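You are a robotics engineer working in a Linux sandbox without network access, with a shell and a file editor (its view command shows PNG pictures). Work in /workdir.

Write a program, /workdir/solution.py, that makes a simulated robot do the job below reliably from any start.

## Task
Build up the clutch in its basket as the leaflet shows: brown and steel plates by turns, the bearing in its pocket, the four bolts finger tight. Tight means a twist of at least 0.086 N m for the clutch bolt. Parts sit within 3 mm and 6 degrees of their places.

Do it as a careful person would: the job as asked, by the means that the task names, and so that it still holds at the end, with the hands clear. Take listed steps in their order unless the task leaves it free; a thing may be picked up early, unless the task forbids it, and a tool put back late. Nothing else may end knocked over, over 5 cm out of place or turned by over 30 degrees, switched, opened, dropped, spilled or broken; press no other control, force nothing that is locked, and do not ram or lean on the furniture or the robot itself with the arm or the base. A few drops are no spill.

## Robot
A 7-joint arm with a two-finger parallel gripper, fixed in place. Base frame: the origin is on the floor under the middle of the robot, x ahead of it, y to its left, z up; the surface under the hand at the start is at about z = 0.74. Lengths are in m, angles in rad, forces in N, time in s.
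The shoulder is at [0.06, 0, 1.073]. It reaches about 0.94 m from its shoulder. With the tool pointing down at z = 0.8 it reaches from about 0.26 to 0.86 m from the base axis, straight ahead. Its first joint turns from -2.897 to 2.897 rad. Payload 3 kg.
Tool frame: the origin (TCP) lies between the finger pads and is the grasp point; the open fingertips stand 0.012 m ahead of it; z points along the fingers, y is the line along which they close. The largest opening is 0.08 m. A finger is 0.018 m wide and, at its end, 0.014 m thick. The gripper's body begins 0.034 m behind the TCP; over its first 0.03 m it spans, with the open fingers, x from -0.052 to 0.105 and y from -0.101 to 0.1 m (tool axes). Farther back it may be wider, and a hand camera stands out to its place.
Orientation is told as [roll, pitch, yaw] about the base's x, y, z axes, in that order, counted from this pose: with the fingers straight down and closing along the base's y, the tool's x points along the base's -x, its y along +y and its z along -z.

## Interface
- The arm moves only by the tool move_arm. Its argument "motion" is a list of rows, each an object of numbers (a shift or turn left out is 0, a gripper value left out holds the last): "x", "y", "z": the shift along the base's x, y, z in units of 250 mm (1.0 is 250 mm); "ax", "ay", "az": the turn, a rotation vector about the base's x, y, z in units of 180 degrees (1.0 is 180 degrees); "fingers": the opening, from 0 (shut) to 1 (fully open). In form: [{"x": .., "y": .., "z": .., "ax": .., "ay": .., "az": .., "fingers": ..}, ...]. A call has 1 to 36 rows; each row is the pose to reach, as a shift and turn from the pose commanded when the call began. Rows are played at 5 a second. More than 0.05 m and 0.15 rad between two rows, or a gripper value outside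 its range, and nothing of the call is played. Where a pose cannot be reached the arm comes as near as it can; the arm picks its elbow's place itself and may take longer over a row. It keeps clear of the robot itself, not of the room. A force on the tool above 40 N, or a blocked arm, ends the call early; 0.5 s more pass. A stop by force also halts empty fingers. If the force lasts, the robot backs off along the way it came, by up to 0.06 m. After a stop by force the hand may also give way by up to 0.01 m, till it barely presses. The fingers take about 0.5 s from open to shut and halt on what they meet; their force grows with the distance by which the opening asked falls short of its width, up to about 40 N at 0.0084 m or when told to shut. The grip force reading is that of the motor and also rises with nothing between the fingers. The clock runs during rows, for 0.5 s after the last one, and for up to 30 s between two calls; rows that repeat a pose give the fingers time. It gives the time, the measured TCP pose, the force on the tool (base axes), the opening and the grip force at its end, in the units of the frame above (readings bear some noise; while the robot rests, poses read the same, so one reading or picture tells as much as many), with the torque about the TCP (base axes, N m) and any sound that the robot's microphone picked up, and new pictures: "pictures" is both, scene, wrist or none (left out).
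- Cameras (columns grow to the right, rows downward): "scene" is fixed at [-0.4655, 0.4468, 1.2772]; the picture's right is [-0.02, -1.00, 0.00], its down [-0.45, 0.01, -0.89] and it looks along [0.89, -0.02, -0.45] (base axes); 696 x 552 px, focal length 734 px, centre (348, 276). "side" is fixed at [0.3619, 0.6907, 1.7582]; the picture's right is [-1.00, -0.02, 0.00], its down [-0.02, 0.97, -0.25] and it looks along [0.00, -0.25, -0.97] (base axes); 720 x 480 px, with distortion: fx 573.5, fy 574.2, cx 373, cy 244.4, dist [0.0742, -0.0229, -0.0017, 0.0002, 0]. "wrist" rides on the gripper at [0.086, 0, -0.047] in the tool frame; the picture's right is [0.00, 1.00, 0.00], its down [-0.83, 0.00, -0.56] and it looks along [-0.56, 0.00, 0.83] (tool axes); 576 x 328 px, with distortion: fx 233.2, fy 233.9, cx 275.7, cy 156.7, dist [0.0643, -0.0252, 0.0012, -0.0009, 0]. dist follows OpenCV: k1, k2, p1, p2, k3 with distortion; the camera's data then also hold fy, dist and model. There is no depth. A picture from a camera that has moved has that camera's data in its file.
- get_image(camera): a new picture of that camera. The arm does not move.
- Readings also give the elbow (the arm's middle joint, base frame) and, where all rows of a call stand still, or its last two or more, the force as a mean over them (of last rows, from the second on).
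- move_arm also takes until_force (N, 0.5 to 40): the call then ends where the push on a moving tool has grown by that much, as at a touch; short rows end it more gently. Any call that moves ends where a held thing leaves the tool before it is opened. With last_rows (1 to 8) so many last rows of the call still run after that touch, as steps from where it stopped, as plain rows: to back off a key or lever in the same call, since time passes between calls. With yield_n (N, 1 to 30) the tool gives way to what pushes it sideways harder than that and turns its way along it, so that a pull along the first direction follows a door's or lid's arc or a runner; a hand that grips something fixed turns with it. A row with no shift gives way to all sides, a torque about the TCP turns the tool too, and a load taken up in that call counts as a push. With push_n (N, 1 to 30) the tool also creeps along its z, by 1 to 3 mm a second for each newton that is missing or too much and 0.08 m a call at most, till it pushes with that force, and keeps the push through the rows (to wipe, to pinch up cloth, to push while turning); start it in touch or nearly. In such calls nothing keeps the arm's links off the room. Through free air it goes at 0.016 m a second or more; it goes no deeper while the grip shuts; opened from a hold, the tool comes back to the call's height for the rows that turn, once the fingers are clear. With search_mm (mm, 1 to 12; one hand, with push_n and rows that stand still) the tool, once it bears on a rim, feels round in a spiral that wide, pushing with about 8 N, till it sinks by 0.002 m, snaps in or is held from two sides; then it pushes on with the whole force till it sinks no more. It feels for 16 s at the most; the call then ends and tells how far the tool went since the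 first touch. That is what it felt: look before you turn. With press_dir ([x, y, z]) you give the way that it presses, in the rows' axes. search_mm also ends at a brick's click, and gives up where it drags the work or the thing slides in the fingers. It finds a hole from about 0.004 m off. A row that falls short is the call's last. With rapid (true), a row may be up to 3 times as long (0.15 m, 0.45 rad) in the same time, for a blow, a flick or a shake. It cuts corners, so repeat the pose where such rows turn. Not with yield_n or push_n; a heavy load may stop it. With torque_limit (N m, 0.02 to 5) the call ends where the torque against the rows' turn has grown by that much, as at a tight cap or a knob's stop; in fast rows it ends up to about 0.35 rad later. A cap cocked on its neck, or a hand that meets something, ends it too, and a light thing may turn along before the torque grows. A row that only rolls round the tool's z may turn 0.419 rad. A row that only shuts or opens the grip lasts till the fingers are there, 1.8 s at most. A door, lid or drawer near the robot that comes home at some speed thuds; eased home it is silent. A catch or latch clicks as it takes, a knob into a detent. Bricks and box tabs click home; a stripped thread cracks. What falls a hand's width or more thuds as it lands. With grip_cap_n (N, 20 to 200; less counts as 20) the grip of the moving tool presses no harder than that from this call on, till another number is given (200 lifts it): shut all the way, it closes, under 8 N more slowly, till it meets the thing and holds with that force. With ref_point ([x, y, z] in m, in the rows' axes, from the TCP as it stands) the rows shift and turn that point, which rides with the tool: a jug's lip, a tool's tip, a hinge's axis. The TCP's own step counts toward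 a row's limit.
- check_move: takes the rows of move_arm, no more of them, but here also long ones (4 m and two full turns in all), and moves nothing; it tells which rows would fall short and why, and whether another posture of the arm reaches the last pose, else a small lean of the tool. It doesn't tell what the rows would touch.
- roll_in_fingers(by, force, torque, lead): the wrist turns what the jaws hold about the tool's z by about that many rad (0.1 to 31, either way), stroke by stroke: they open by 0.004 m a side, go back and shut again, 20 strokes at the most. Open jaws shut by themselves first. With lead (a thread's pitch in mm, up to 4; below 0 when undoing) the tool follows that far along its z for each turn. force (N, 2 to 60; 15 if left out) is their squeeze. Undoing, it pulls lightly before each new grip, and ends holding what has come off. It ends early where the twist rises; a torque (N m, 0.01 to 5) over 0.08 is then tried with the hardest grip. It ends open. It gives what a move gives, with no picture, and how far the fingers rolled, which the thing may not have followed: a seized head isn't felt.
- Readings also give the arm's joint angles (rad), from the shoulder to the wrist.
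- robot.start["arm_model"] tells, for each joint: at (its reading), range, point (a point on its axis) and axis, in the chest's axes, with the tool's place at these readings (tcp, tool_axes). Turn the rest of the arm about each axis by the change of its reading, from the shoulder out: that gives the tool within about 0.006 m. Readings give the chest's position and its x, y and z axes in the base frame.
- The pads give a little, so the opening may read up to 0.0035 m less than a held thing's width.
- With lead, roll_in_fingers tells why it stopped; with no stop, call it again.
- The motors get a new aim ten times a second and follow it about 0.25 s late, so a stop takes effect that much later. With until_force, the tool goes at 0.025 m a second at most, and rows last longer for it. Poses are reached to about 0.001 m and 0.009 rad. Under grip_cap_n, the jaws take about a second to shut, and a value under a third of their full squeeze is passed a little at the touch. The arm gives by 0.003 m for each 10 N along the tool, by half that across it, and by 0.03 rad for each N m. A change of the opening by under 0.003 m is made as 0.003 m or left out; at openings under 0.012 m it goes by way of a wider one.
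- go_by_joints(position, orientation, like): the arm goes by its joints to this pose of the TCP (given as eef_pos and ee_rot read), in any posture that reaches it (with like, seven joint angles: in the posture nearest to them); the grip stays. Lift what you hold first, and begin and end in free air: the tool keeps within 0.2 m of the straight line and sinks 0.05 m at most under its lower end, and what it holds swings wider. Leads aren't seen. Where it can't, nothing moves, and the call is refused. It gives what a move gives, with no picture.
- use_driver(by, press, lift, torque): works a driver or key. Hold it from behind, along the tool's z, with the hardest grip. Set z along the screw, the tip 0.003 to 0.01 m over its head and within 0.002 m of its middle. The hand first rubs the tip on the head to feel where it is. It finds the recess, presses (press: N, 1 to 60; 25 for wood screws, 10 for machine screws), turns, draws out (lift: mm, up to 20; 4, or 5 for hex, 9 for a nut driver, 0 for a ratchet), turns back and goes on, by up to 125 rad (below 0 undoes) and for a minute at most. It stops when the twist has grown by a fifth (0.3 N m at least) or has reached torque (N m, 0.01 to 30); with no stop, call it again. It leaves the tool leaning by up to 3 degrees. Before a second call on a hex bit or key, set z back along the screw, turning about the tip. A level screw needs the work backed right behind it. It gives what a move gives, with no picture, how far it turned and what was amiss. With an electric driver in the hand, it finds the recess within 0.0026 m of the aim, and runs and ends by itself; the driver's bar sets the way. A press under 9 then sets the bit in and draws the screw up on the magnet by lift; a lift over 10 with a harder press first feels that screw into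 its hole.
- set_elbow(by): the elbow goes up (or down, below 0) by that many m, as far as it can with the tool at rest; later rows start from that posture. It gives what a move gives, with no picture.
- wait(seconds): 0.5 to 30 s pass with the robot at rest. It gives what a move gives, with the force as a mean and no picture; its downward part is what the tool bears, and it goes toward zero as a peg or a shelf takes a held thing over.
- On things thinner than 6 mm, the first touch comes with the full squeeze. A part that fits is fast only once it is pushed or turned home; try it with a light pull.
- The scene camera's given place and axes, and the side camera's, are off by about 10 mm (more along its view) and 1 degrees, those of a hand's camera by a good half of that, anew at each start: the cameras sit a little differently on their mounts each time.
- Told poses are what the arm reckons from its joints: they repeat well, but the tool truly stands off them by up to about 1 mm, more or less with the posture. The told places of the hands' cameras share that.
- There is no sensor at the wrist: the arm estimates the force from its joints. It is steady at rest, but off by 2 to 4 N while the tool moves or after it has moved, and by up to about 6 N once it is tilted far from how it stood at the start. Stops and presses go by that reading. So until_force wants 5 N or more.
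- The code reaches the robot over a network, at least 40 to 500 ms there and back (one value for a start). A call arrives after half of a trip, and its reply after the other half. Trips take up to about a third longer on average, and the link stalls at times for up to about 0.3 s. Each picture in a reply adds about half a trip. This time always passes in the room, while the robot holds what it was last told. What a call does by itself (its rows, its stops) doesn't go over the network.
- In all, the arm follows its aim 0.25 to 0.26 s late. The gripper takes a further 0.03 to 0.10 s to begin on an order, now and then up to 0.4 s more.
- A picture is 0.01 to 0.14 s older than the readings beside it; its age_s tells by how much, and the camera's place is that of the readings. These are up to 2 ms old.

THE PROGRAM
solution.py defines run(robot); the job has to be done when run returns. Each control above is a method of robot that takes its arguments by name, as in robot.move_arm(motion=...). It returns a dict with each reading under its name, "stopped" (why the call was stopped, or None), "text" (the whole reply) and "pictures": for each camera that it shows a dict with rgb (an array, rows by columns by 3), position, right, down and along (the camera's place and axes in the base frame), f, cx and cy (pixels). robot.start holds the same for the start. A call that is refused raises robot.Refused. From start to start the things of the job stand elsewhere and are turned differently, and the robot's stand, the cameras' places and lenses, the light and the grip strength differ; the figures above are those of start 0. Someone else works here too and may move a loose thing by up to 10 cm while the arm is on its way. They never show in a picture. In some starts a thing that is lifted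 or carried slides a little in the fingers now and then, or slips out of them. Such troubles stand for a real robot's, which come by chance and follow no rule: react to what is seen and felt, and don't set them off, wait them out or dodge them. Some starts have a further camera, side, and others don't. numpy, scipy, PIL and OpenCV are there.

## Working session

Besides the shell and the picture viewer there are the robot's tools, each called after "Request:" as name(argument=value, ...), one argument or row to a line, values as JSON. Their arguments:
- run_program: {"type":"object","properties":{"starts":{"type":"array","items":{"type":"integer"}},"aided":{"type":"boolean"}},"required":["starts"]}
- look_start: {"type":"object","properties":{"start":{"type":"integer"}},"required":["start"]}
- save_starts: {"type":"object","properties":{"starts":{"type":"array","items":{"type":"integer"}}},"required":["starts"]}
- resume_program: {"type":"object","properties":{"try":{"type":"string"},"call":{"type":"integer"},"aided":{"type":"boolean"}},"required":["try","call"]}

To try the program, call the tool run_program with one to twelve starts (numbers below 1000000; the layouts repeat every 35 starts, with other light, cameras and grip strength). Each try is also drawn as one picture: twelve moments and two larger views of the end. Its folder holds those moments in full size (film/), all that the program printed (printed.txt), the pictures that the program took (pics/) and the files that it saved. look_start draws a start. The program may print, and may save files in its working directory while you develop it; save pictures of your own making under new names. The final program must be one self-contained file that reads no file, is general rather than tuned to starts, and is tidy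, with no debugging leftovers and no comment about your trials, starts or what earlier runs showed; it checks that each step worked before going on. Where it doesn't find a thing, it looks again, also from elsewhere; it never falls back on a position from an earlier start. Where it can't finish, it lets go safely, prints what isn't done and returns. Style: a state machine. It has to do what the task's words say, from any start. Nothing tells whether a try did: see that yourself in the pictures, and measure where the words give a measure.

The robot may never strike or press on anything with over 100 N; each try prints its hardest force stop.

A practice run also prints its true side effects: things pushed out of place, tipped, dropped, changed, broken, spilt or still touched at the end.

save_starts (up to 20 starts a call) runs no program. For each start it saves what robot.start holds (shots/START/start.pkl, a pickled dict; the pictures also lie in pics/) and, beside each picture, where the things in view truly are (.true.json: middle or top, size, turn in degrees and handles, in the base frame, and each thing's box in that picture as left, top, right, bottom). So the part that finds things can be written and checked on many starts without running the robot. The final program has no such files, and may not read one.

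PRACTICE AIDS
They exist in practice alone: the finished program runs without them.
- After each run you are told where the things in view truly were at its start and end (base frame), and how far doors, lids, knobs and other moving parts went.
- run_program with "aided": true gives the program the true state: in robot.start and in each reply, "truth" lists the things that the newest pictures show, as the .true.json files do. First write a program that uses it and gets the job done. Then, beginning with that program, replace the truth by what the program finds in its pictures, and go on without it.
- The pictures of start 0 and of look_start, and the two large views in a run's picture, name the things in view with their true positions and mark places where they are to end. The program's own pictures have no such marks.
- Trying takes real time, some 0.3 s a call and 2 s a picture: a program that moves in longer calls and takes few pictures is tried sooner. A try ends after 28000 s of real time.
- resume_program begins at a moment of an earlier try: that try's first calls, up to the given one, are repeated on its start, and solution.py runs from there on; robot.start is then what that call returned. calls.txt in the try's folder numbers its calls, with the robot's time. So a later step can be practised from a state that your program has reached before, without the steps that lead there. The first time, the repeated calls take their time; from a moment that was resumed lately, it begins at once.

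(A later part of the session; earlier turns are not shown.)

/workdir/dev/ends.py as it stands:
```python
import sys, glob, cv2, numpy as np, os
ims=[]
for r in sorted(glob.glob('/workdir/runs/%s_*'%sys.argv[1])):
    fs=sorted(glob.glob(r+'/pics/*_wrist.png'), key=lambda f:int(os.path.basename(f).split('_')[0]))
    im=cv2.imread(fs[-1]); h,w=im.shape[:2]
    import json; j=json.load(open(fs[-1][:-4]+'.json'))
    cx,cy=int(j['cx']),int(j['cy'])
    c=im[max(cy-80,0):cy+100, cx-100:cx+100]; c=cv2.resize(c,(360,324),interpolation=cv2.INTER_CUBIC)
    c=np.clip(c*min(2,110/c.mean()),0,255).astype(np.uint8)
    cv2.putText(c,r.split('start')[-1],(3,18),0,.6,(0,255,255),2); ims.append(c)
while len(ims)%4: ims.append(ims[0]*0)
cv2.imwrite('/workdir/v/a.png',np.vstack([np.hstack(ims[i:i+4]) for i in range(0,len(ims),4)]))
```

View /workdir/v/a.png

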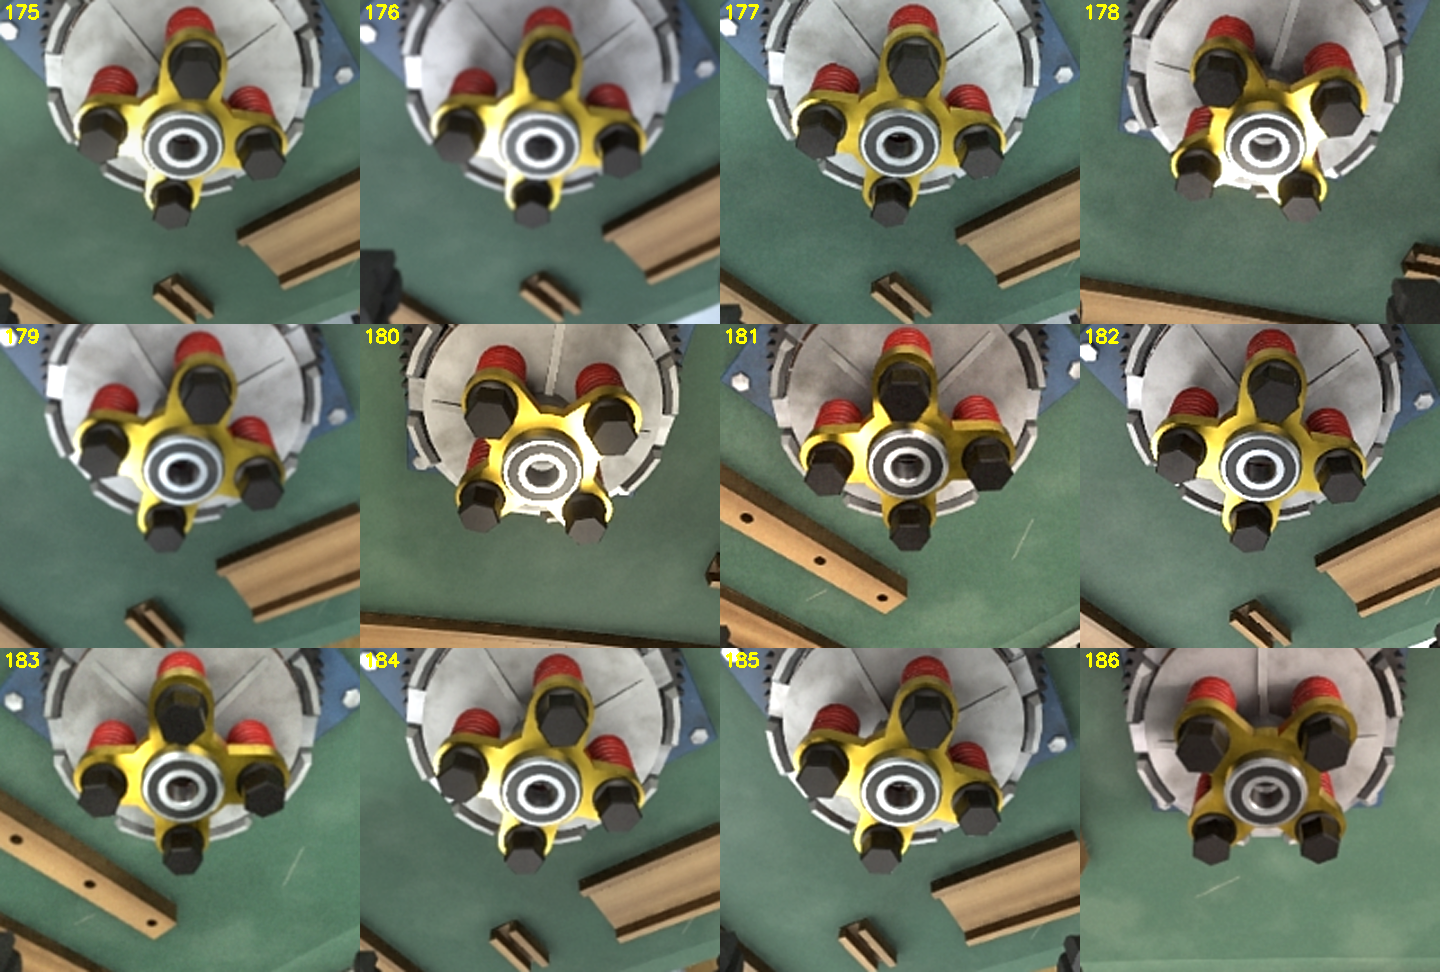

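Request:
run_program(
  starts=[187,188,189,190,191,192,193,194,195,196,197,198],
)

```text
start 187: the program ran to its end; ended at 2089 s after 1079 calls; force stops 0; side effects: none; picture: runs/054_start187/film.png
truly, at the start (base frame, m): friction plate middle [0.439, 0.375, 0.752], turned -49.0 degrees; steel plate middle [0.595, 0.225, 0.751], turned -45.0 degrees; friction plate middle [0.305, 0.536, 0.752], turned -46.0 degrees; steel plate middle [0.72, 0.315, 0.751], turned -42.0 degrees; friction plate middle [0.413, 0.624, 0.752], turned -47.0 degrees; steel plate middle [0.798, 0.485, 0.746], turned -43.0 degrees; friction plate middle [0.49, 0.723, 0.752], turned -45.0 degrees; pressure plate middle [0.697, 0.566, 0.749], turned -119.0 degrees; clutch spring middle [0.569, 0.374, 0.752], turned -42.0 degrees; clutch spring middle [0.569, 0.68, 0.752], turned 50.0 degrees; clutch spring middle [0.527, 0.612, 0.752], turned -81.0 degrees; clutch spring middle [0.609, 0.631, 0.752], turned -102.0 degrees; lifter plate middle [0.378, 0.454, 0.753], turned -45.0 degrees; release bearing middle [0.489, 0.284, 0.745], turned 19.0 degrees; clutch bolt middle [0.57, 0.316, 0.748], turned -39.0 degrees; clutch bolt middle [0.669, 0.383, 0.748], turned -120.0 degrees
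truly, at the end (base frame, m): friction plate middle [0.562, 0.481, 0.767], turned -135.0 degrees; steel plate middle [0.562, 0.481, 0.77], turned -45.0 degrees; friction plate middle [0.563, 0.482, 0.772], turned -135.0 degrees; steel plate middle [0.562, 0.482, 0.775], turned -135.0 degrees; friction plate middle [0.562, 0.482, 0.777], turned -46.0 degrees; steel plate middle [0.562, 0.482, 0.78], turned 90.0 degrees; friction plate middle [0.562, 0.481, 0.782], turned 180.0 degrees; pressure plate middle [0.563, 0.481, 0.793], turned 135.0 degrees; clutch spring middle [0.537, 0.481, 0.801], turned -57.0 degrees; clutch spring middle [0.587, 0.481, 0.801], turned 79.0 degrees; clutch spring middle [0.562, 0.507, 0.801], turned -67.0 degrees; clutch spring middle [0.562, 0.456, 0.801], turned -42.0 degrees; lifter plate middle [0.561, 0.482, 0.816], turned -45.0 degrees; release bearing middle [0.561, 0.482, 0.82], turned -11.0 degrees; clutch bolt middle [0.562, 0.507, 0.818], turned -96.0 degrees; clutch bolt middle [0.562, 0.457, 0.818], turned -27.0 degrees
Setback: the fingers missed the steel plate
Setback: the fingers do not get at the steel plate
The clutch is built up and its bolts are tight.

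start 188: the program ran to its end; ended at 1959 s after 1062 calls; force stops 0; side effects: none; picture: runs/054_start188/film.png
truly, at the start (base frame, m): friction plate middle [0.342, 0.42, 0.752], turned -42.0 degrees; steel plate middle [0.511, 0.252, 0.751], turned -45.0 degrees; friction plate middle [0.196, 0.571, 0.752], turned -45.0 degrees; steel plate middle [0.6, 0.341, 0.751], turned -45.0 degrees; friction plate middle [0.334, 0.633, 0.748], turned -44.0 degrees; steel plate middle [0.704, 0.471, 0.748], turned -50.0 degrees; friction plate middle [0.387, 0.766, 0.752], turned -45.0 degrees; pressure plate middle [0.555, 0.634, 0.749], turned -40.0 degrees; clutch spring middle [0.622, 0.581, 0.752], turned -6.0 degrees; clutch spring middle [0.22, 0.45, 0.752], turned -135.0 degrees; clutch spring middle [0.318, 0.534, 0.752], turned 47.0 degrees; clutch spring middle [0.448, 0.665, 0.752], turned -48.0 degrees; lifter plate middle [0.255, 0.492, 0.752], turned -48.0 degrees; release bearing middle [0.418, 0.283, 0.745], turned 152.0 degrees; clutch bolt middle [0.438, 0.395, 0.748], turned -61.0 degrees; clutch bolt middle [0.544, 0.472, 0.748], turned -105.0 degrees
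truly, at the end (base frame, m): friction plate middle [0.456, 0.517, 0.767], turned 45.0 degrees; steel plate middle [0.456, 0.517, 0.77], turned -45.0 degrees; friction plate middle [0.456, 0.517, 0.772], turned -44.0 degrees; steel plate middle [0.456, 0.517, 0.775], turned -45.0 degrees; friction plate middle [0.456, 0.517, 0.782], turned -45.0 degrees; steel plate middle [0.456, 0.517, 0.78], turned -135.0 degrees; friction plate middle [0.456, 0.517, 0.777], turned -46.0 degrees; pressure plate middle [0.456, 0.517, 0.793], turned -135.0 degrees; clutch spring middle [0.481, 0.517, 0.801], turned 24.0 degrees; clutch spring middle [0.431, 0.518, 0.801], turned -106.0 degrees; clutch spring middle [0.456, 0.543, 0.801], turned 47.0 degrees; clutch spring middle [0.456, 0.492, 0.801], turned -78.0 degrees; lifter plate middle [0.455, 0.517, 0.816], turned -135.0 degrees; release bearing middle [0.455, 0.517, 0.82], turned 147.0 degrees; clutch bolt middle [0.456, 0.542, 0.818], turned -26.0 degrees; clutch bolt middle [0.456, 0.492, 0.818], turned -37.0 degrees
Setback: the spring is not under the hand
Setback: the lifter plate is not where it was
Setback: the lifter plate is not where it was
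The clutch is built up and its bolts are tight.

start 189: the program ran to its end; ended at 2098 s after 1026 calls; force stops 0; side effects: none; picture: runs/054_start189/film.png
truly, at the start (base frame, m): friction plate middle [0.352, 0.342, 0.752], turned -45.0 degrees; steel plate middle [0.502, 0.178, 0.751], turned -50.0 degrees; friction plate middle [0.217, 0.498, 0.752], turned -45.0 degrees; steel plate middle [0.594, 0.263, 0.751], turned -46.0 degrees; friction plate middle [0.294, 0.601, 0.752], turned -46.0 degrees; steel plate middle [0.72, 0.355, 0.747], turned -45.0 degrees; friction plate middle [0.384, 0.688, 0.752], turned -45.0 degrees; pressure plate middle [0.573, 0.551, 0.749], turned -115.0 degrees; clutch spring middle [0.33, 0.509, 0.752], turned 26.0 degrees; clutch spring middle [0.376, 0.535, 0.752], turned 79.0 degrees; clutch spring middle [0.414, 0.561, 0.752], turned 99.0 degrees; clutch spring middle [0.514, 0.627, 0.752], turned 128.0 degrees; lifter plate middle [0.271, 0.412, 0.753], turned -45.0 degrees; release bearing middle [0.416, 0.257, 0.745], turned -179.0 degrees; clutch bolt middle [0.473, 0.325, 0.748], turned -114.0 degrees; clutch bolt middle [0.517, 0.377, 0.748], turned -53.0 degrees
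truly, at the end (base frame, m): friction plate middle [0.457, 0.446, 0.767], turned 45.0 degrees; steel plate middle [0.457, 0.447, 0.77], turned -45.0 degrees; friction plate middle [0.456, 0.446, 0.772], turned 44.0 degrees; steel plate middle [0.456, 0.446, 0.775], turned -45.0 degrees; friction plate middle [0.456, 0.447, 0.777], turned -45.0 degrees; steel plate middle [0.456, 0.446, 0.78], turned -135.0 degrees; friction plate middle [0.455, 0.446, 0.782], turned -45.0 degrees; pressure plate middle [0.456, 0.446, 0.793], turned -45.0 degrees; clutch spring middle [0.43, 0.446, 0.801], turned 10.0 degrees; clutch spring middle [0.456, 0.471, 0.801], turned 79.0 degrees; clutch spring middle [0.456, 0.421, 0.801], turned 114.0 degrees; clutch spring middle [0.481, 0.447, 0.801], turned 129.0 degrees; lifter plate middle [0.455, 0.446, 0.816], turned -45.0 degrees; release bearing middle [0.455, 0.446, 0.82], turned -168.0 degrees; clutch bolt middle [0.456, 0.471, 0.818], turned -63.0 degrees; clutch bolt middle [0.456, 0.421, 0.818], turned -57.0 degrees
Setback: the arm was stopped on its way: stopped in row 16: the held thing left the tool; the commanded pose is now the measured one
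The clutch is built up and its bolts are tight.

start 190: the program ran to its end; ended at 1609 s after 895 calls; force stops 0; side effects: none; picture: runs/054_start190/film.png
truly, at the start (base frame, m): friction plate middle [0.356, 0.415, 0.752], turned -51.0 degrees; steel plate middle [0.517, 0.259, 0.751], turned -49.0 degrees; friction plate middle [0.183, 0.558, 0.752], turned -47.0 degrees; steel plate middle [0.596, 0.343, 0.751], turned -47.0 degrees; friction plate middle [0.29, 0.665, 0.752], turned -45.0 degrees; steel plate middle [0.713, 0.463, 0.749], turned -44.0 degrees; friction plate middle [0.384, 0.759, 0.752], turned -45.0 degrees; pressure plate middle [0.573, 0.584, 0.749], turned -48.0 degrees; clutch spring middle [0.387, 0.626, 0.752], turned -119.0 degrees; clutch spring middle [0.421, 0.667, 0.752], turned -69.0 degrees; clutch spring middle [0.527, 0.658, 0.752], turned -56.0 degrees; clutch spring middle [0.375, 0.586, 0.752], turned -144.0 degrees; lifter plate middle [0.28, 0.513, 0.751], turned -49.0 degrees; release bearing middle [0.432, 0.341, 0.745], turned -80.0 degrees; clutch bolt middle [0.495, 0.353, 0.748], turned -124.0 degrees; clutch bolt middle [0.568, 0.432, 0.748], turned 27.0 degrees
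truly, at the end (base frame, m): friction plate middle [0.456, 0.518, 0.767], turned 45.0 degrees; steel plate middle [0.456, 0.517, 0.77], turned -45.0 degrees; friction plate middle [0.456, 0.517, 0.772], turned -45.0 degrees; steel plate middle [0.456, 0.517, 0.775], turned -45.0 degrees; friction plate middle [0.456, 0.517, 0.777], turned -45.0 degrees; steel plate middle [0.456, 0.517, 0.78], turned -90.0 degrees; friction plate middle [0.456, 0.517, 0.782], turned -45.0 degrees; pressure plate middle [0.456, 0.517, 0.793], turned -135.0 degrees; clutch spring middle [0.456, 0.542, 0.801], turned -104.0 degrees; clutch spring middle [0.456, 0.491, 0.801], turned -100.0 degrees; clutch spring middle [0.481, 0.517, 0.801], turned -56.0 degrees; clutch spring middle [0.431, 0.518, 0.801], turned -146.0 degrees; lifter plate middle [0.455, 0.517, 0.816], turned 45.0 degrees; release bearing middle [0.455, 0.517, 0.82], turned -33.0 degrees; clutch bolt middle [0.456, 0.542, 0.818], turned -87.0 degrees; clutch bolt middle [0.431, 0.517, 0.818], turned -36.0 degrees
The lifter plate has slid in the fingers.
The clutch is built up and its bolts are tight.

start 191: the program ran to its end; ended at 1769 s after 971 calls; force stops 0; side effects: none; picture: runs/054_start191/film.png
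truly, at the start (base frame, m): friction plate middle [0.387, 0.448, 0.752], turned -45.0 degrees; steel plate middle [0.531, 0.271, 0.751], turned -48.0 degrees; friction plate middle [0.237, 0.614, 0.752], turned -45.0 degrees; steel plate middle [0.632, 0.373, 0.751], turned -50.0 degrees; friction plate middle [0.325, 0.7, 0.752], turned -45.0 degrees; steel plate middle [0.719, 0.453, 0.751], turned -44.0 degrees; friction plate middle [0.419, 0.794, 0.752], turned -45.0 degrees; pressure plate middle [0.565, 0.661, 0.749], turned -52.0 degrees; clutch spring middle [0.341, 0.593, 0.752], turned -148.0 degrees; clutch spring middle [0.378, 0.563, 0.752], turned 19.0 degrees; clutch spring middle [0.654, 0.608, 0.752], turned -132.0 degrees; clutch spring middle [0.409, 0.598, 0.752], turned 122.0 degrees; lifter plate middle [0.292, 0.51, 0.753], turned -48.0 degrees; release bearing middle [0.499, 0.38, 0.745], turned 62.0 degrees; clutch bolt middle [0.503, 0.44, 0.748], turned 174.0 degrees; clutch bolt middle [0.572, 0.524, 0.748], turned -179.0 degrees
truly, at the end (base frame, m): friction plate middle [0.492, 0.553, 0.767], turned 45.0 degrees; steel plate middle [0.491, 0.552, 0.77], turned -45.0 degrees; friction plate middle [0.491, 0.553, 0.772], turned -45.0 degrees; steel plate middle [0.491, 0.553, 0.775], turned -45.0 degrees; friction plate middle [0.491, 0.553, 0.777], turned -45.0 degrees; steel plate middle [0.491, 0.552, 0.78], turned 135.0 degrees; friction plate middle [0.491, 0.552, 0.782], turned -135.0 degrees; pressure plate middle [0.491, 0.552, 0.793], turned -135.0 degrees; clutch spring middle [0.491, 0.578, 0.801], turned -149.0 degrees; clutch spring middle [0.466, 0.552, 0.801], turned 1.0 degrees; clutch spring middle [0.516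, 0.553, 0.801], turned -103.0 degrees; clutch spring middle [0.491, 0.527, 0.801], turned 108.0 degrees; lifter plate middle [0.491, 0.552, 0.816], turned 45.0 degrees; release bearing middle [0.491, 0.552, 0.82], turned 104.0 degrees; clutch bolt middle [0.491, 0.577, 0.818], turned -62.0 degrees; clutch bolt middle [0.491, 0.527, 0.818], turned -73.0 degrees
The clutch is built up and its bolts are tight.

start 192: the program ran to its end; ended at 1853 s after 1037 calls; force stops 0; side effects: none; picture: runs/054_start192/film.png
truly, at the start (base frame, m): friction plate middle [0.235, 0.365, 0.752], turned -37.0 degrees; steel plate middle [0.373, 0.215, 0.747], turned -38.0 degrees; friction plate middle [0.09, 0.535, 0.752], turned -45.0 degrees; steel plate middle [0.499, 0.313, 0.751], turned -43.0 degrees; friction plate middle [0.184, 0.629, 0.752], turned -45.0 degrees; steel plate middle [0.615, 0.418, 0.749], turned -44.0 degrees; friction plate middle [0.278, 0.723, 0.752], turned -45.0 degrees; pressure plate middle [0.467, 0.594, 0.749], turned -47.0 degrees; clutch spring middle [0.376, 0.616, 0.752], turned -70.0 degrees; clutch spring middle [0.232, 0.507, 0.752], turned -138.0 degrees; clutch spring middle [0.399, 0.708, 0.752], turned -45.0 degrees; clutch spring middle [0.425, 0.675, 0.752], turned -55.0 degrees; lifter plate middle [0.15, 0.445, 0.752], turned -57.0 degrees; release bearing middle [0.335, 0.323, 0.745], turned -107.0 degrees; clutch bolt middle [0.36, 0.384, 0.748], turned 55.0 degrees; clutch bolt middle [0.409, 0.418, 0.748], turned 96.0 degrees
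truly, at the end (base frame, m): friction plate middle [0.35, 0.482, 0.767], turned -45.0 degrees; steel plate middle [0.35, 0.481, 0.77], turned 45.0 degrees; friction plate middle [0.35, 0.482, 0.772], turned -45.0 degrees; steel plate middle [0.35, 0.481, 0.775], turned -45.0 degrees; friction plate middle [0.35, 0.482, 0.777], turned -45.0 degrees; steel plate middle [0.35, 0.481, 0.78], turned 0.0 degrees; friction plate middle [0.35, 0.481, 0.782], turned -45.0 degrees; pressure plate middle [0.35, 0.481, 0.793], turned 44.0 degrees; clutch spring middle [0.349, 0.506, 0.801], turned -70.0 degrees; clutch spring middle [0.325, 0.481, 0.801], turned -153.0 degrees; clutch spring middle [0.375, 0.481, 0.801], turned -31.0 degrees; clutch spring middle [0.349, 0.456, 0.801], turned -26.0 degrees; lifter plate middle [0.349, 0.481, 0.816], turned 45.0 degrees; release bearing middle [0.349, 0.482, 0.82], turned -92.0 degrees; clutch bolt middle [0.35, 0.507, 0.818], turned -38.0 degrees; clutch bolt middle [0.35, 0.457, 0.818], turned -27.0 degrees
Setback: the pressure plate does not sit in its place
Setback: the lifter plate is not where it was
The clutch is built up and its bolts are tight.

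start 193: the program ran to its end; ended at 1764 s after 930 calls; force stops 0; side effects: none; picture: runs/054_start193/film.png
truly, at the start (base frame, m): friction plate middle [0.324, 0.342, 0.749], turned -45.0 degrees; steel plate middle [0.468, 0.215, 0.751], turned -56.0 degrees; friction plate middle [0.161, 0.535, 0.752], turned -45.0 degrees; steel plate middle [0.575, 0.314, 0.751], turned -45.0 degrees; friction plate middle [0.255, 0.629, 0.752], turned -45.0 degrees; steel plate middle [0.655, 0.4, 0.751], turned -43.0 degrees; friction plate middle [0.347, 0.715, 0.752], turned -46.0 degrees; pressure plate middle [0.483, 0.584, 0.749], turned -148.0 degrees; clutch spring middle [0.383, 0.279, 0.752], turned -28.0 degrees; clutch spring middle [0.359, 0.617, 0.752], turned 148.0 degrees; clutch spring middle [0.675, 0.485, 0.752], turned 81.0 degrees; clutch spring middle [0.612, 0.553, 0.752], turned -61.0 degrees; lifter plate middle [0.267, 0.478, 0.749], turned -48.0 degrees; release bearing middle [0.444, 0.337, 0.745], turned 129.0 degrees; clutch bolt middle [0.395, 0.416, 0.75], turned -141.0 degrees; clutch bolt middle [0.516, 0.362, 0.748], turned -160.0 degrees
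truly, at the end (base frame, m): friction plate middle [0.421, 0.482, 0.772], turned -44.0 degrees; steel plate middle [0.421, 0.481, 0.77], turned -45.0 degrees; friction plate middle [0.421, 0.482, 0.767], turned -45.0 degrees; steel plate middle [0.421, 0.482, 0.775], turned -44.0 degrees; friction plate middle [0.421, 0.481, 0.777], turned -45.0 degrees; steel plate middle [0.421, 0.481, 0.78], turned -45.0 degrees; friction plate middle [0.42, 0.482, 0.782], turned -45.0 degrees; pressure plate middle [0.421, 0.481, 0.793], turned 135.0 degrees; clutch spring middle [0.395, 0.482, 0.801], turned -27.0 degrees; clutch spring middle [0.42, 0.507, 0.801], turned 163.0 degrees; clutch spring middle [0.445, 0.481, 0.801], turned 97.0 degrees; clutch spring middle [0.42, 0.456, 0.801], turned -46.0 degrees; lifter plate middle [0.42, 0.482, 0.816], turned 45.0 degrees; release bearing middle [0.42, 0.481, 0.82], turned -143.0 degrees; clutch bolt middle [0.421, 0.507, 0.818], turned -81.0 degrees; clutch bolt middle [0.421, 0.457, 0.818], turned -33.0 degrees
The clutch is built up and its bolts are tight.

start 194: the program ran to its end; ended at 1907 s after 1004 calls; force stops 0; side effects: none; picture: runs/054_start194/film.png
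truly, at the start (base frame, m): friction plate middle [0.543, 0.136, 0.752], turned -85.0 degrees; steel plate middle [0.549, -0.08, 0.751], turned -88.0 degrees; friction plate middle [0.536, 0.352, 0.752], turned -92.0 degrees; steel plate middle [0.67, -0.079, 0.751], turned -87.0 degrees; friction plate middle [0.675, 0.365, 0.752], turned -90.0 degrees; steel plate middle [0.844, -0.102, 0.747], turned -104.0 degrees; friction plate middle [0.81, 0.362, 0.752], turned -91.0 degrees; pressure plate middle [0.841, 0.111, 0.749], turned 152.0 degrees; clutch spring middle [0.803, 0.223, 0.752], turned 51.0 degrees; clutch spring middle [0.818, 0.012, 0.752], turned 61.0 degrees; clutch spring middle [0.729, 0.243, 0.752], turned 27.0 degrees; clutch spring middle [0.883, 0.227, 0.752], turned -145.0 degrees; lifter plate middle [0.545, 0.251, 0.753], turned -88.0 degrees; release bearing middle [0.494, 0.027, 0.745], turned 69.0 degrees; clutch bolt middle [0.551, 0.035, 0.748], turned -14.0 degrees; clutch bolt middle [0.692, 0.065, 0.748], turned 174.0 degrees
truly, at the end (base frame, m): friction plate middle [0.689, 0.144, 0.767], turned 0.0 degrees; steel plate middle [0.688, 0.143, 0.77], turned -90.0 degrees; friction plate middle [0.688, 0.144, 0.772], turned -90.0 degrees; steel plate middle [0.688, 0.143, 0.775], turned -90.0 degrees; friction plate middle [0.688, 0.143, 0.777], turned -90.0 degrees; steel plate middle [0.688, 0.143, 0.78], turned -180.0 degrees; friction plate middle [0.688, 0.143, 0.782], turned -91.0 degrees; pressure plate middle [0.688, 0.143, 0.793], turned -90.0 degrees; clutch spring middle [0.705, 0.126, 0.801], turned 66.0 degrees; clutch spring middle [0.706, 0.161, 0.801], turned 91.0 degrees; clutch spring middle [0.67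, 0.161, 0.801], turned 56.0 degrees; clutch spring middle [0.67, 0.125, 0.801], turned 109.0 degrees; lifter plate middle [0.688, 0.144, 0.816], turned 0.0 degrees; release bearing middle [0.688, 0.144, 0.82], turned 80.0 degrees; clutch bolt middle [0.706, 0.161, 0.818], turned -119.0 degrees; clutch bolt middle [0.67, 0.125, 0.818], turned -67.0 degrees
Setback: the spring is not under the hand
The clutch is built up and its bolts are tight.

start 195: the program ran to its end; ended at 1793 s after 906 calls; force stops 0; side effects: none; picture: runs/054_start195/film.png
truly, at the start (base frame, m): friction plate middle [0.189, 0.412, 0.75], turned -45.0 degrees; steel plate middle [0.391, 0.207, 0.748], turned -45.0 degrees; friction plate middle [0.054, 0.571, 0.752], turned -45.0 degrees; steel plate middle [0.461, 0.308, 0.751], turned -40.0 degrees; friction plate middle [0.199, 0.629, 0.748], turned -49.0 degrees; steel plate middle [0.591, 0.436, 0.747], turned -47.0 degrees; friction plate middle [0.252, 0.762, 0.752], turned -51.0 degrees; pressure plate middle [0.415, 0.588, 0.749], turned -73.0 degrees; clutch spring middle [0.063, 0.456, 0.752], turned 147.0 degrees; clutch spring middle [0.452, 0.444, 0.752], turned -153.0 degrees; clutch spring middle [0.321, 0.683, 0.752], turned -136.0 degrees; clutch spring middle [0.286, 0.599, 0.752], turned 147.0 degrees; lifter plate middle [0.13, 0.489, 0.753], turned -45.0 degrees; release bearing middle [0.27, 0.35, 0.745], turned -169.0 degrees; clutch bolt middle [0.32, 0.369, 0.748], turned -42.0 degrees; clutch bolt middle [0.392, 0.425, 0.755], turned -45.0 degrees
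truly, at the end (base frame, m): friction plate middle [0.315, 0.517, 0.772], turned -45.0 degrees; steel plate middle [0.315, 0.517, 0.775], turned -44.0 degrees; friction plate middle [0.315, 0.517, 0.767], turned -45.0 degrees; steel plate middle [0.315, 0.517, 0.77], turned 45.0 degrees; friction plate middle [0.314, 0.517, 0.782], turned -90.0 degrees; steel plate middle [0.314, 0.517, 0.78], turned 45.0 degrees; friction plate middle [0.315, 0.518, 0.777], turned -45.0 degrees; pressure plate middle [0.314, 0.516, 0.793], turned -135.0 degrees; clutch spring middle [0.289, 0.516, 0.801], turned 27.0 degrees; clutch spring middle [0.314, 0.542, 0.801], turned 177.0 degrees; clutch spring middle [0.34, 0.516, 0.801], turned -149.0 degrees; clutch spring middle [0.314, 0.492, 0.801], turned 131.0 degrees; lifter plate middle [0.314, 0.517, 0.816], turned 45.0 degrees; release bearing middle [0.314, 0.517, 0.82], turned -144.0 degrees; clutch bolt middle [0.315, 0.492, 0.818], turned -25.0 degrees; clutch bolt middle [0.315, 0.542, 0.818], turned -131.0 degrees
The clutch is built up and its bolts are tight.

start 196: the program ran to its end; ended at 1895 s after 932 calls; force stops 0; side effects: none; picture: runs/054_start196/film.png
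truly, at the start (base frame, m): friction plate middle [0.494, 0.275, 0.752], turned -49.0 degrees; steel plate middle [0.663, 0.081, 0.747], turned -43.0 degrees; friction plate middle [0.337, 0.429, 0.752], turned -45.0 degrees; steel plate middle [0.747, 0.201, 0.751], turned -40.0 degrees; friction plate middle [0.425, 0.51, 0.752], turned -45.0 degrees; steel plate middle [0.854, 0.306, 0.749], turned -44.0 degrees; friction plate middle [0.525, 0.617, 0.752], turned -45.0 degrees; pressure plate middle [0.704, 0.458, 0.749], turned -43.0 degrees; clutch spring middle [0.616, 0.513, 0.752], turned -2.0 degrees; clutch spring middle [0.538, 0.49, 0.752], turned -48.0 degrees; clutch spring middle [0.613, 0.575, 0.752], turned -62.0 degrees; clutch spring middle [0.488, 0.402, 0.752], turned 98.0 degrees; lifter plate middle [0.403, 0.338, 0.753], turned -46.0 degrees; release bearing middle [0.595, 0.158, 0.745], turned -38.0 degrees; clutch bolt middle [0.555, 0.188, 0.748], turned 97.0 degrees; clutch bolt middle [0.652, 0.211, 0.748], turned -135.0 degrees
truly, at the end (base frame, m): friction plate middle [0.598, 0.375, 0.772], turned -45.0 degrees; steel plate middle [0.598, 0.375, 0.775], turned -45.0 degrees; friction plate middle [0.598, 0.375, 0.767], turned -135.0 degrees; steel plate middle [0.598, 0.375, 0.77], turned -135.0 degrees; friction plate middle [0.597, 0.375, 0.777], turned -135.0 degrees; steel plate middle [0.598, 0.375, 0.78], turned 135.0 degrees; friction plate middle [0.597, 0.376, 0.782], turned -135.0 degrees; pressure plate middle [0.597, 0.375, 0.793], turned 135.0 degrees; clutch spring middle [0.597, 0.35, 0.801], turned -48.0 degrees; clutch spring middle [0.598, 0.401, 0.801], turned -63.0 degrees; clutch spring middle [0.622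, 0.375, 0.801], turned -77.0 degrees; clutch spring middle [0.572, 0.376, 0.801], turned 53.0 degrees; lifter plate middle [0.597, 0.376, 0.816], turned -45.0 degrees; release bearing middle [0.597, 0.376, 0.82], turned -56.0 degrees; clutch bolt middle [0.598, 0.4, 0.818], turned -129.0 degrees; clutch bolt middle [0.573, 0.375, 0.818], turned -72.0 degrees
The clutch is built up and its bolts are tight.

start 197: the program ran to its end; ended at 1682 s after 920 calls; force stops 0; side effects: none; picture: runs/054_start197/film.png
truly, at the start (base frame, m): friction plate middle [0.203, 0.398, 0.752], turned -49.0 degrees; steel plate middle [0.387, 0.233, 0.751], turned -46.0 degrees; friction plate middle [0.042, 0.551, 0.751], turned -45.0 degrees; steel plate middle [0.462, 0.335, 0.751], turned -44.0 degrees; friction plate middle [0.136, 0.653, 0.752], turned -46.0 degrees; steel plate middle [0.569, 0.453, 0.75], turned -41.0 degrees; friction plate middle [0.243, 0.759, 0.752], turned -45.0 degrees; pressure plate middle [0.345, 0.639, 0.749], turned -107.0 degrees; clutch spring middle [0.087, 0.454, 0.752], turned -114.0 degrees; clutch spring middle [0.346, 0.32, 0.752], turned -179.0 degrees; clutch spring middle [0.413, 0.569, 0.752], turned 150.0 degrees; clutch spring middle [0.154, 0.55, 0.752], turned -69.0 degrees; lifter plate middle [0.13, 0.491, 0.753], turned -48.0 degrees; release bearing middle [0.286, 0.274, 0.745], turned 138.0 degrees; clutch bolt middle [0.324, 0.396, 0.748], turned 163.0 degrees; clutch bolt middle [0.358, 0.451, 0.748], turned 101.0 degrees
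truly, at the end (base frame, m): friction plate middle [0.315, 0.516, 0.767], turned -45.0 degrees; steel plate middle [0.315, 0.517, 0.77], turned 45.0 degrees; friction plate middle [0.314, 0.517, 0.777], turned -45.0 degrees; steel plate middle [0.314, 0.517, 0.775], turned -45.0 degrees; friction plate middle [0.315, 0.517, 0.772], turned -45.0 degrees; steel plate middle [0.314, 0.517, 0.78], turned -45.0 degrees; friction plate middle [0.314, 0.517, 0.782], turned -45.0 degrees; pressure plate middle [0.314, 0.516, 0.793], turned 135.0 degrees; clutch spring middle [0.314, 0.542, 0.801], turned -129.0 degrees; clutch spring middle [0.289, 0.517, 0.801], turned -179.0 degrees; clutch spring middle [0.339, 0.516, 0.801], turned 179.0 degrees; clutch spring middle [0.314, 0.492, 0.801], turned -85.0 degrees; lifter plate middle [0.314, 0.517, 0.816], turned 45.0 degrees; release bearing middle [0.314, 0.517, 0.82], turned -175.0 degrees; clutch bolt middle [0.315, 0.542, 0.818], turned -79.0 degrees; clutch bolt middle [0.34, 0.517, 0.818], turned -43.0 degrees
The clutch is built up and its bolts are tight.

start 198: the program ran to its end; ended at 1849 s after 906 calls; force stops 0; side effects: none; picture: runs/054_start198/film.png
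truly, at the start (base frame, m): friction plate middle [0.325, 0.298, 0.752], turned -52.0 degrees; steel plate middle [0.483, 0.149, 0.751], turned -42.0 degrees; friction plate middle [0.166, 0.468, 0.752], turned -46.0 degrees; steel plate middle [0.566, 0.235, 0.751], turned -48.0 degrees; friction plate middle [0.255, 0.559, 0.752], turned -45.0 degrees; steel plate middle [0.686, 0.371, 0.748], turned -26.0 degrees; friction plate middle [0.398, 0.615, 0.748], turned -48.0 degrees; pressure plate middle [0.557, 0.5, 0.749], turned -44.0 degrees; clutch spring middle [0.464, 0.55, 0.752], turned -101.0 degrees; clutch spring middle [0.446, 0.226, 0.752], turned 44.0 degrees; clutch spring middle [0.332, 0.498, 0.752], turned -175.0 degrees; clutch spring middle [0.434, 0.528, 0.752], turned 53.0 degrees; lifter plate middle [0.207, 0.352, 0.749], turned -40.0 degrees; release bearing middle [0.373, 0.19, 0.745], turned -132.0 degrees; clutch bolt middle [0.417, 0.265, 0.748], turned 108.0 degrees; clutch bolt middle [0.449, 0.346, 0.749], turned -36.0 degrees
truly, at the end (base frame, m): friction plate middle [0.421, 0.411, 0.767], turned 45.0 degrees; steel plate middle [0.421, 0.411, 0.77], turned -45.0 degrees; friction plate middle [0.421, 0.411, 0.772], turned -45.0 degrees; steel plate middle [0.421, 0.411, 0.775], turned -45.0 degrees; friction plate middle [0.421, 0.411, 0.777], turned -45.0 degrees; steel plate middle [0.42, 0.41, 0.78], turned 90.0 degrees; friction plate middle [0.42, 0.411, 0.782], turned -45.0 degrees; pressure plate middle [0.42, 0.411, 0.793], turned 45.0 degrees; clutch spring middle [0.445, 0.411, 0.801], turned -116.0 degrees; clutch spring middle [0.395, 0.411, 0.801], turned 60.0 degrees; clutch spring middle [0.42, 0.436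, 0.801], turned 170.0 degrees; clutch spring middle [0.421, 0.386, 0.801], turned 98.0 degrees; lifter plate middle [0.42, 0.411, 0.816], turned 45.0 degrees; release bearing middle [0.42, 0.411, 0.82], turned -116.0 degrees; clutch bolt middle [0.421, 0.386, 0.818], turned -54.0 degrees; clutch bolt middle [0.396, 0.411, 0.818], turned -62.0 degrees
The clutch is built up and its bolts are tight.
```

```bash
cd /workdir; python3 dev/ends.py 054
```

```text
(no output)
```

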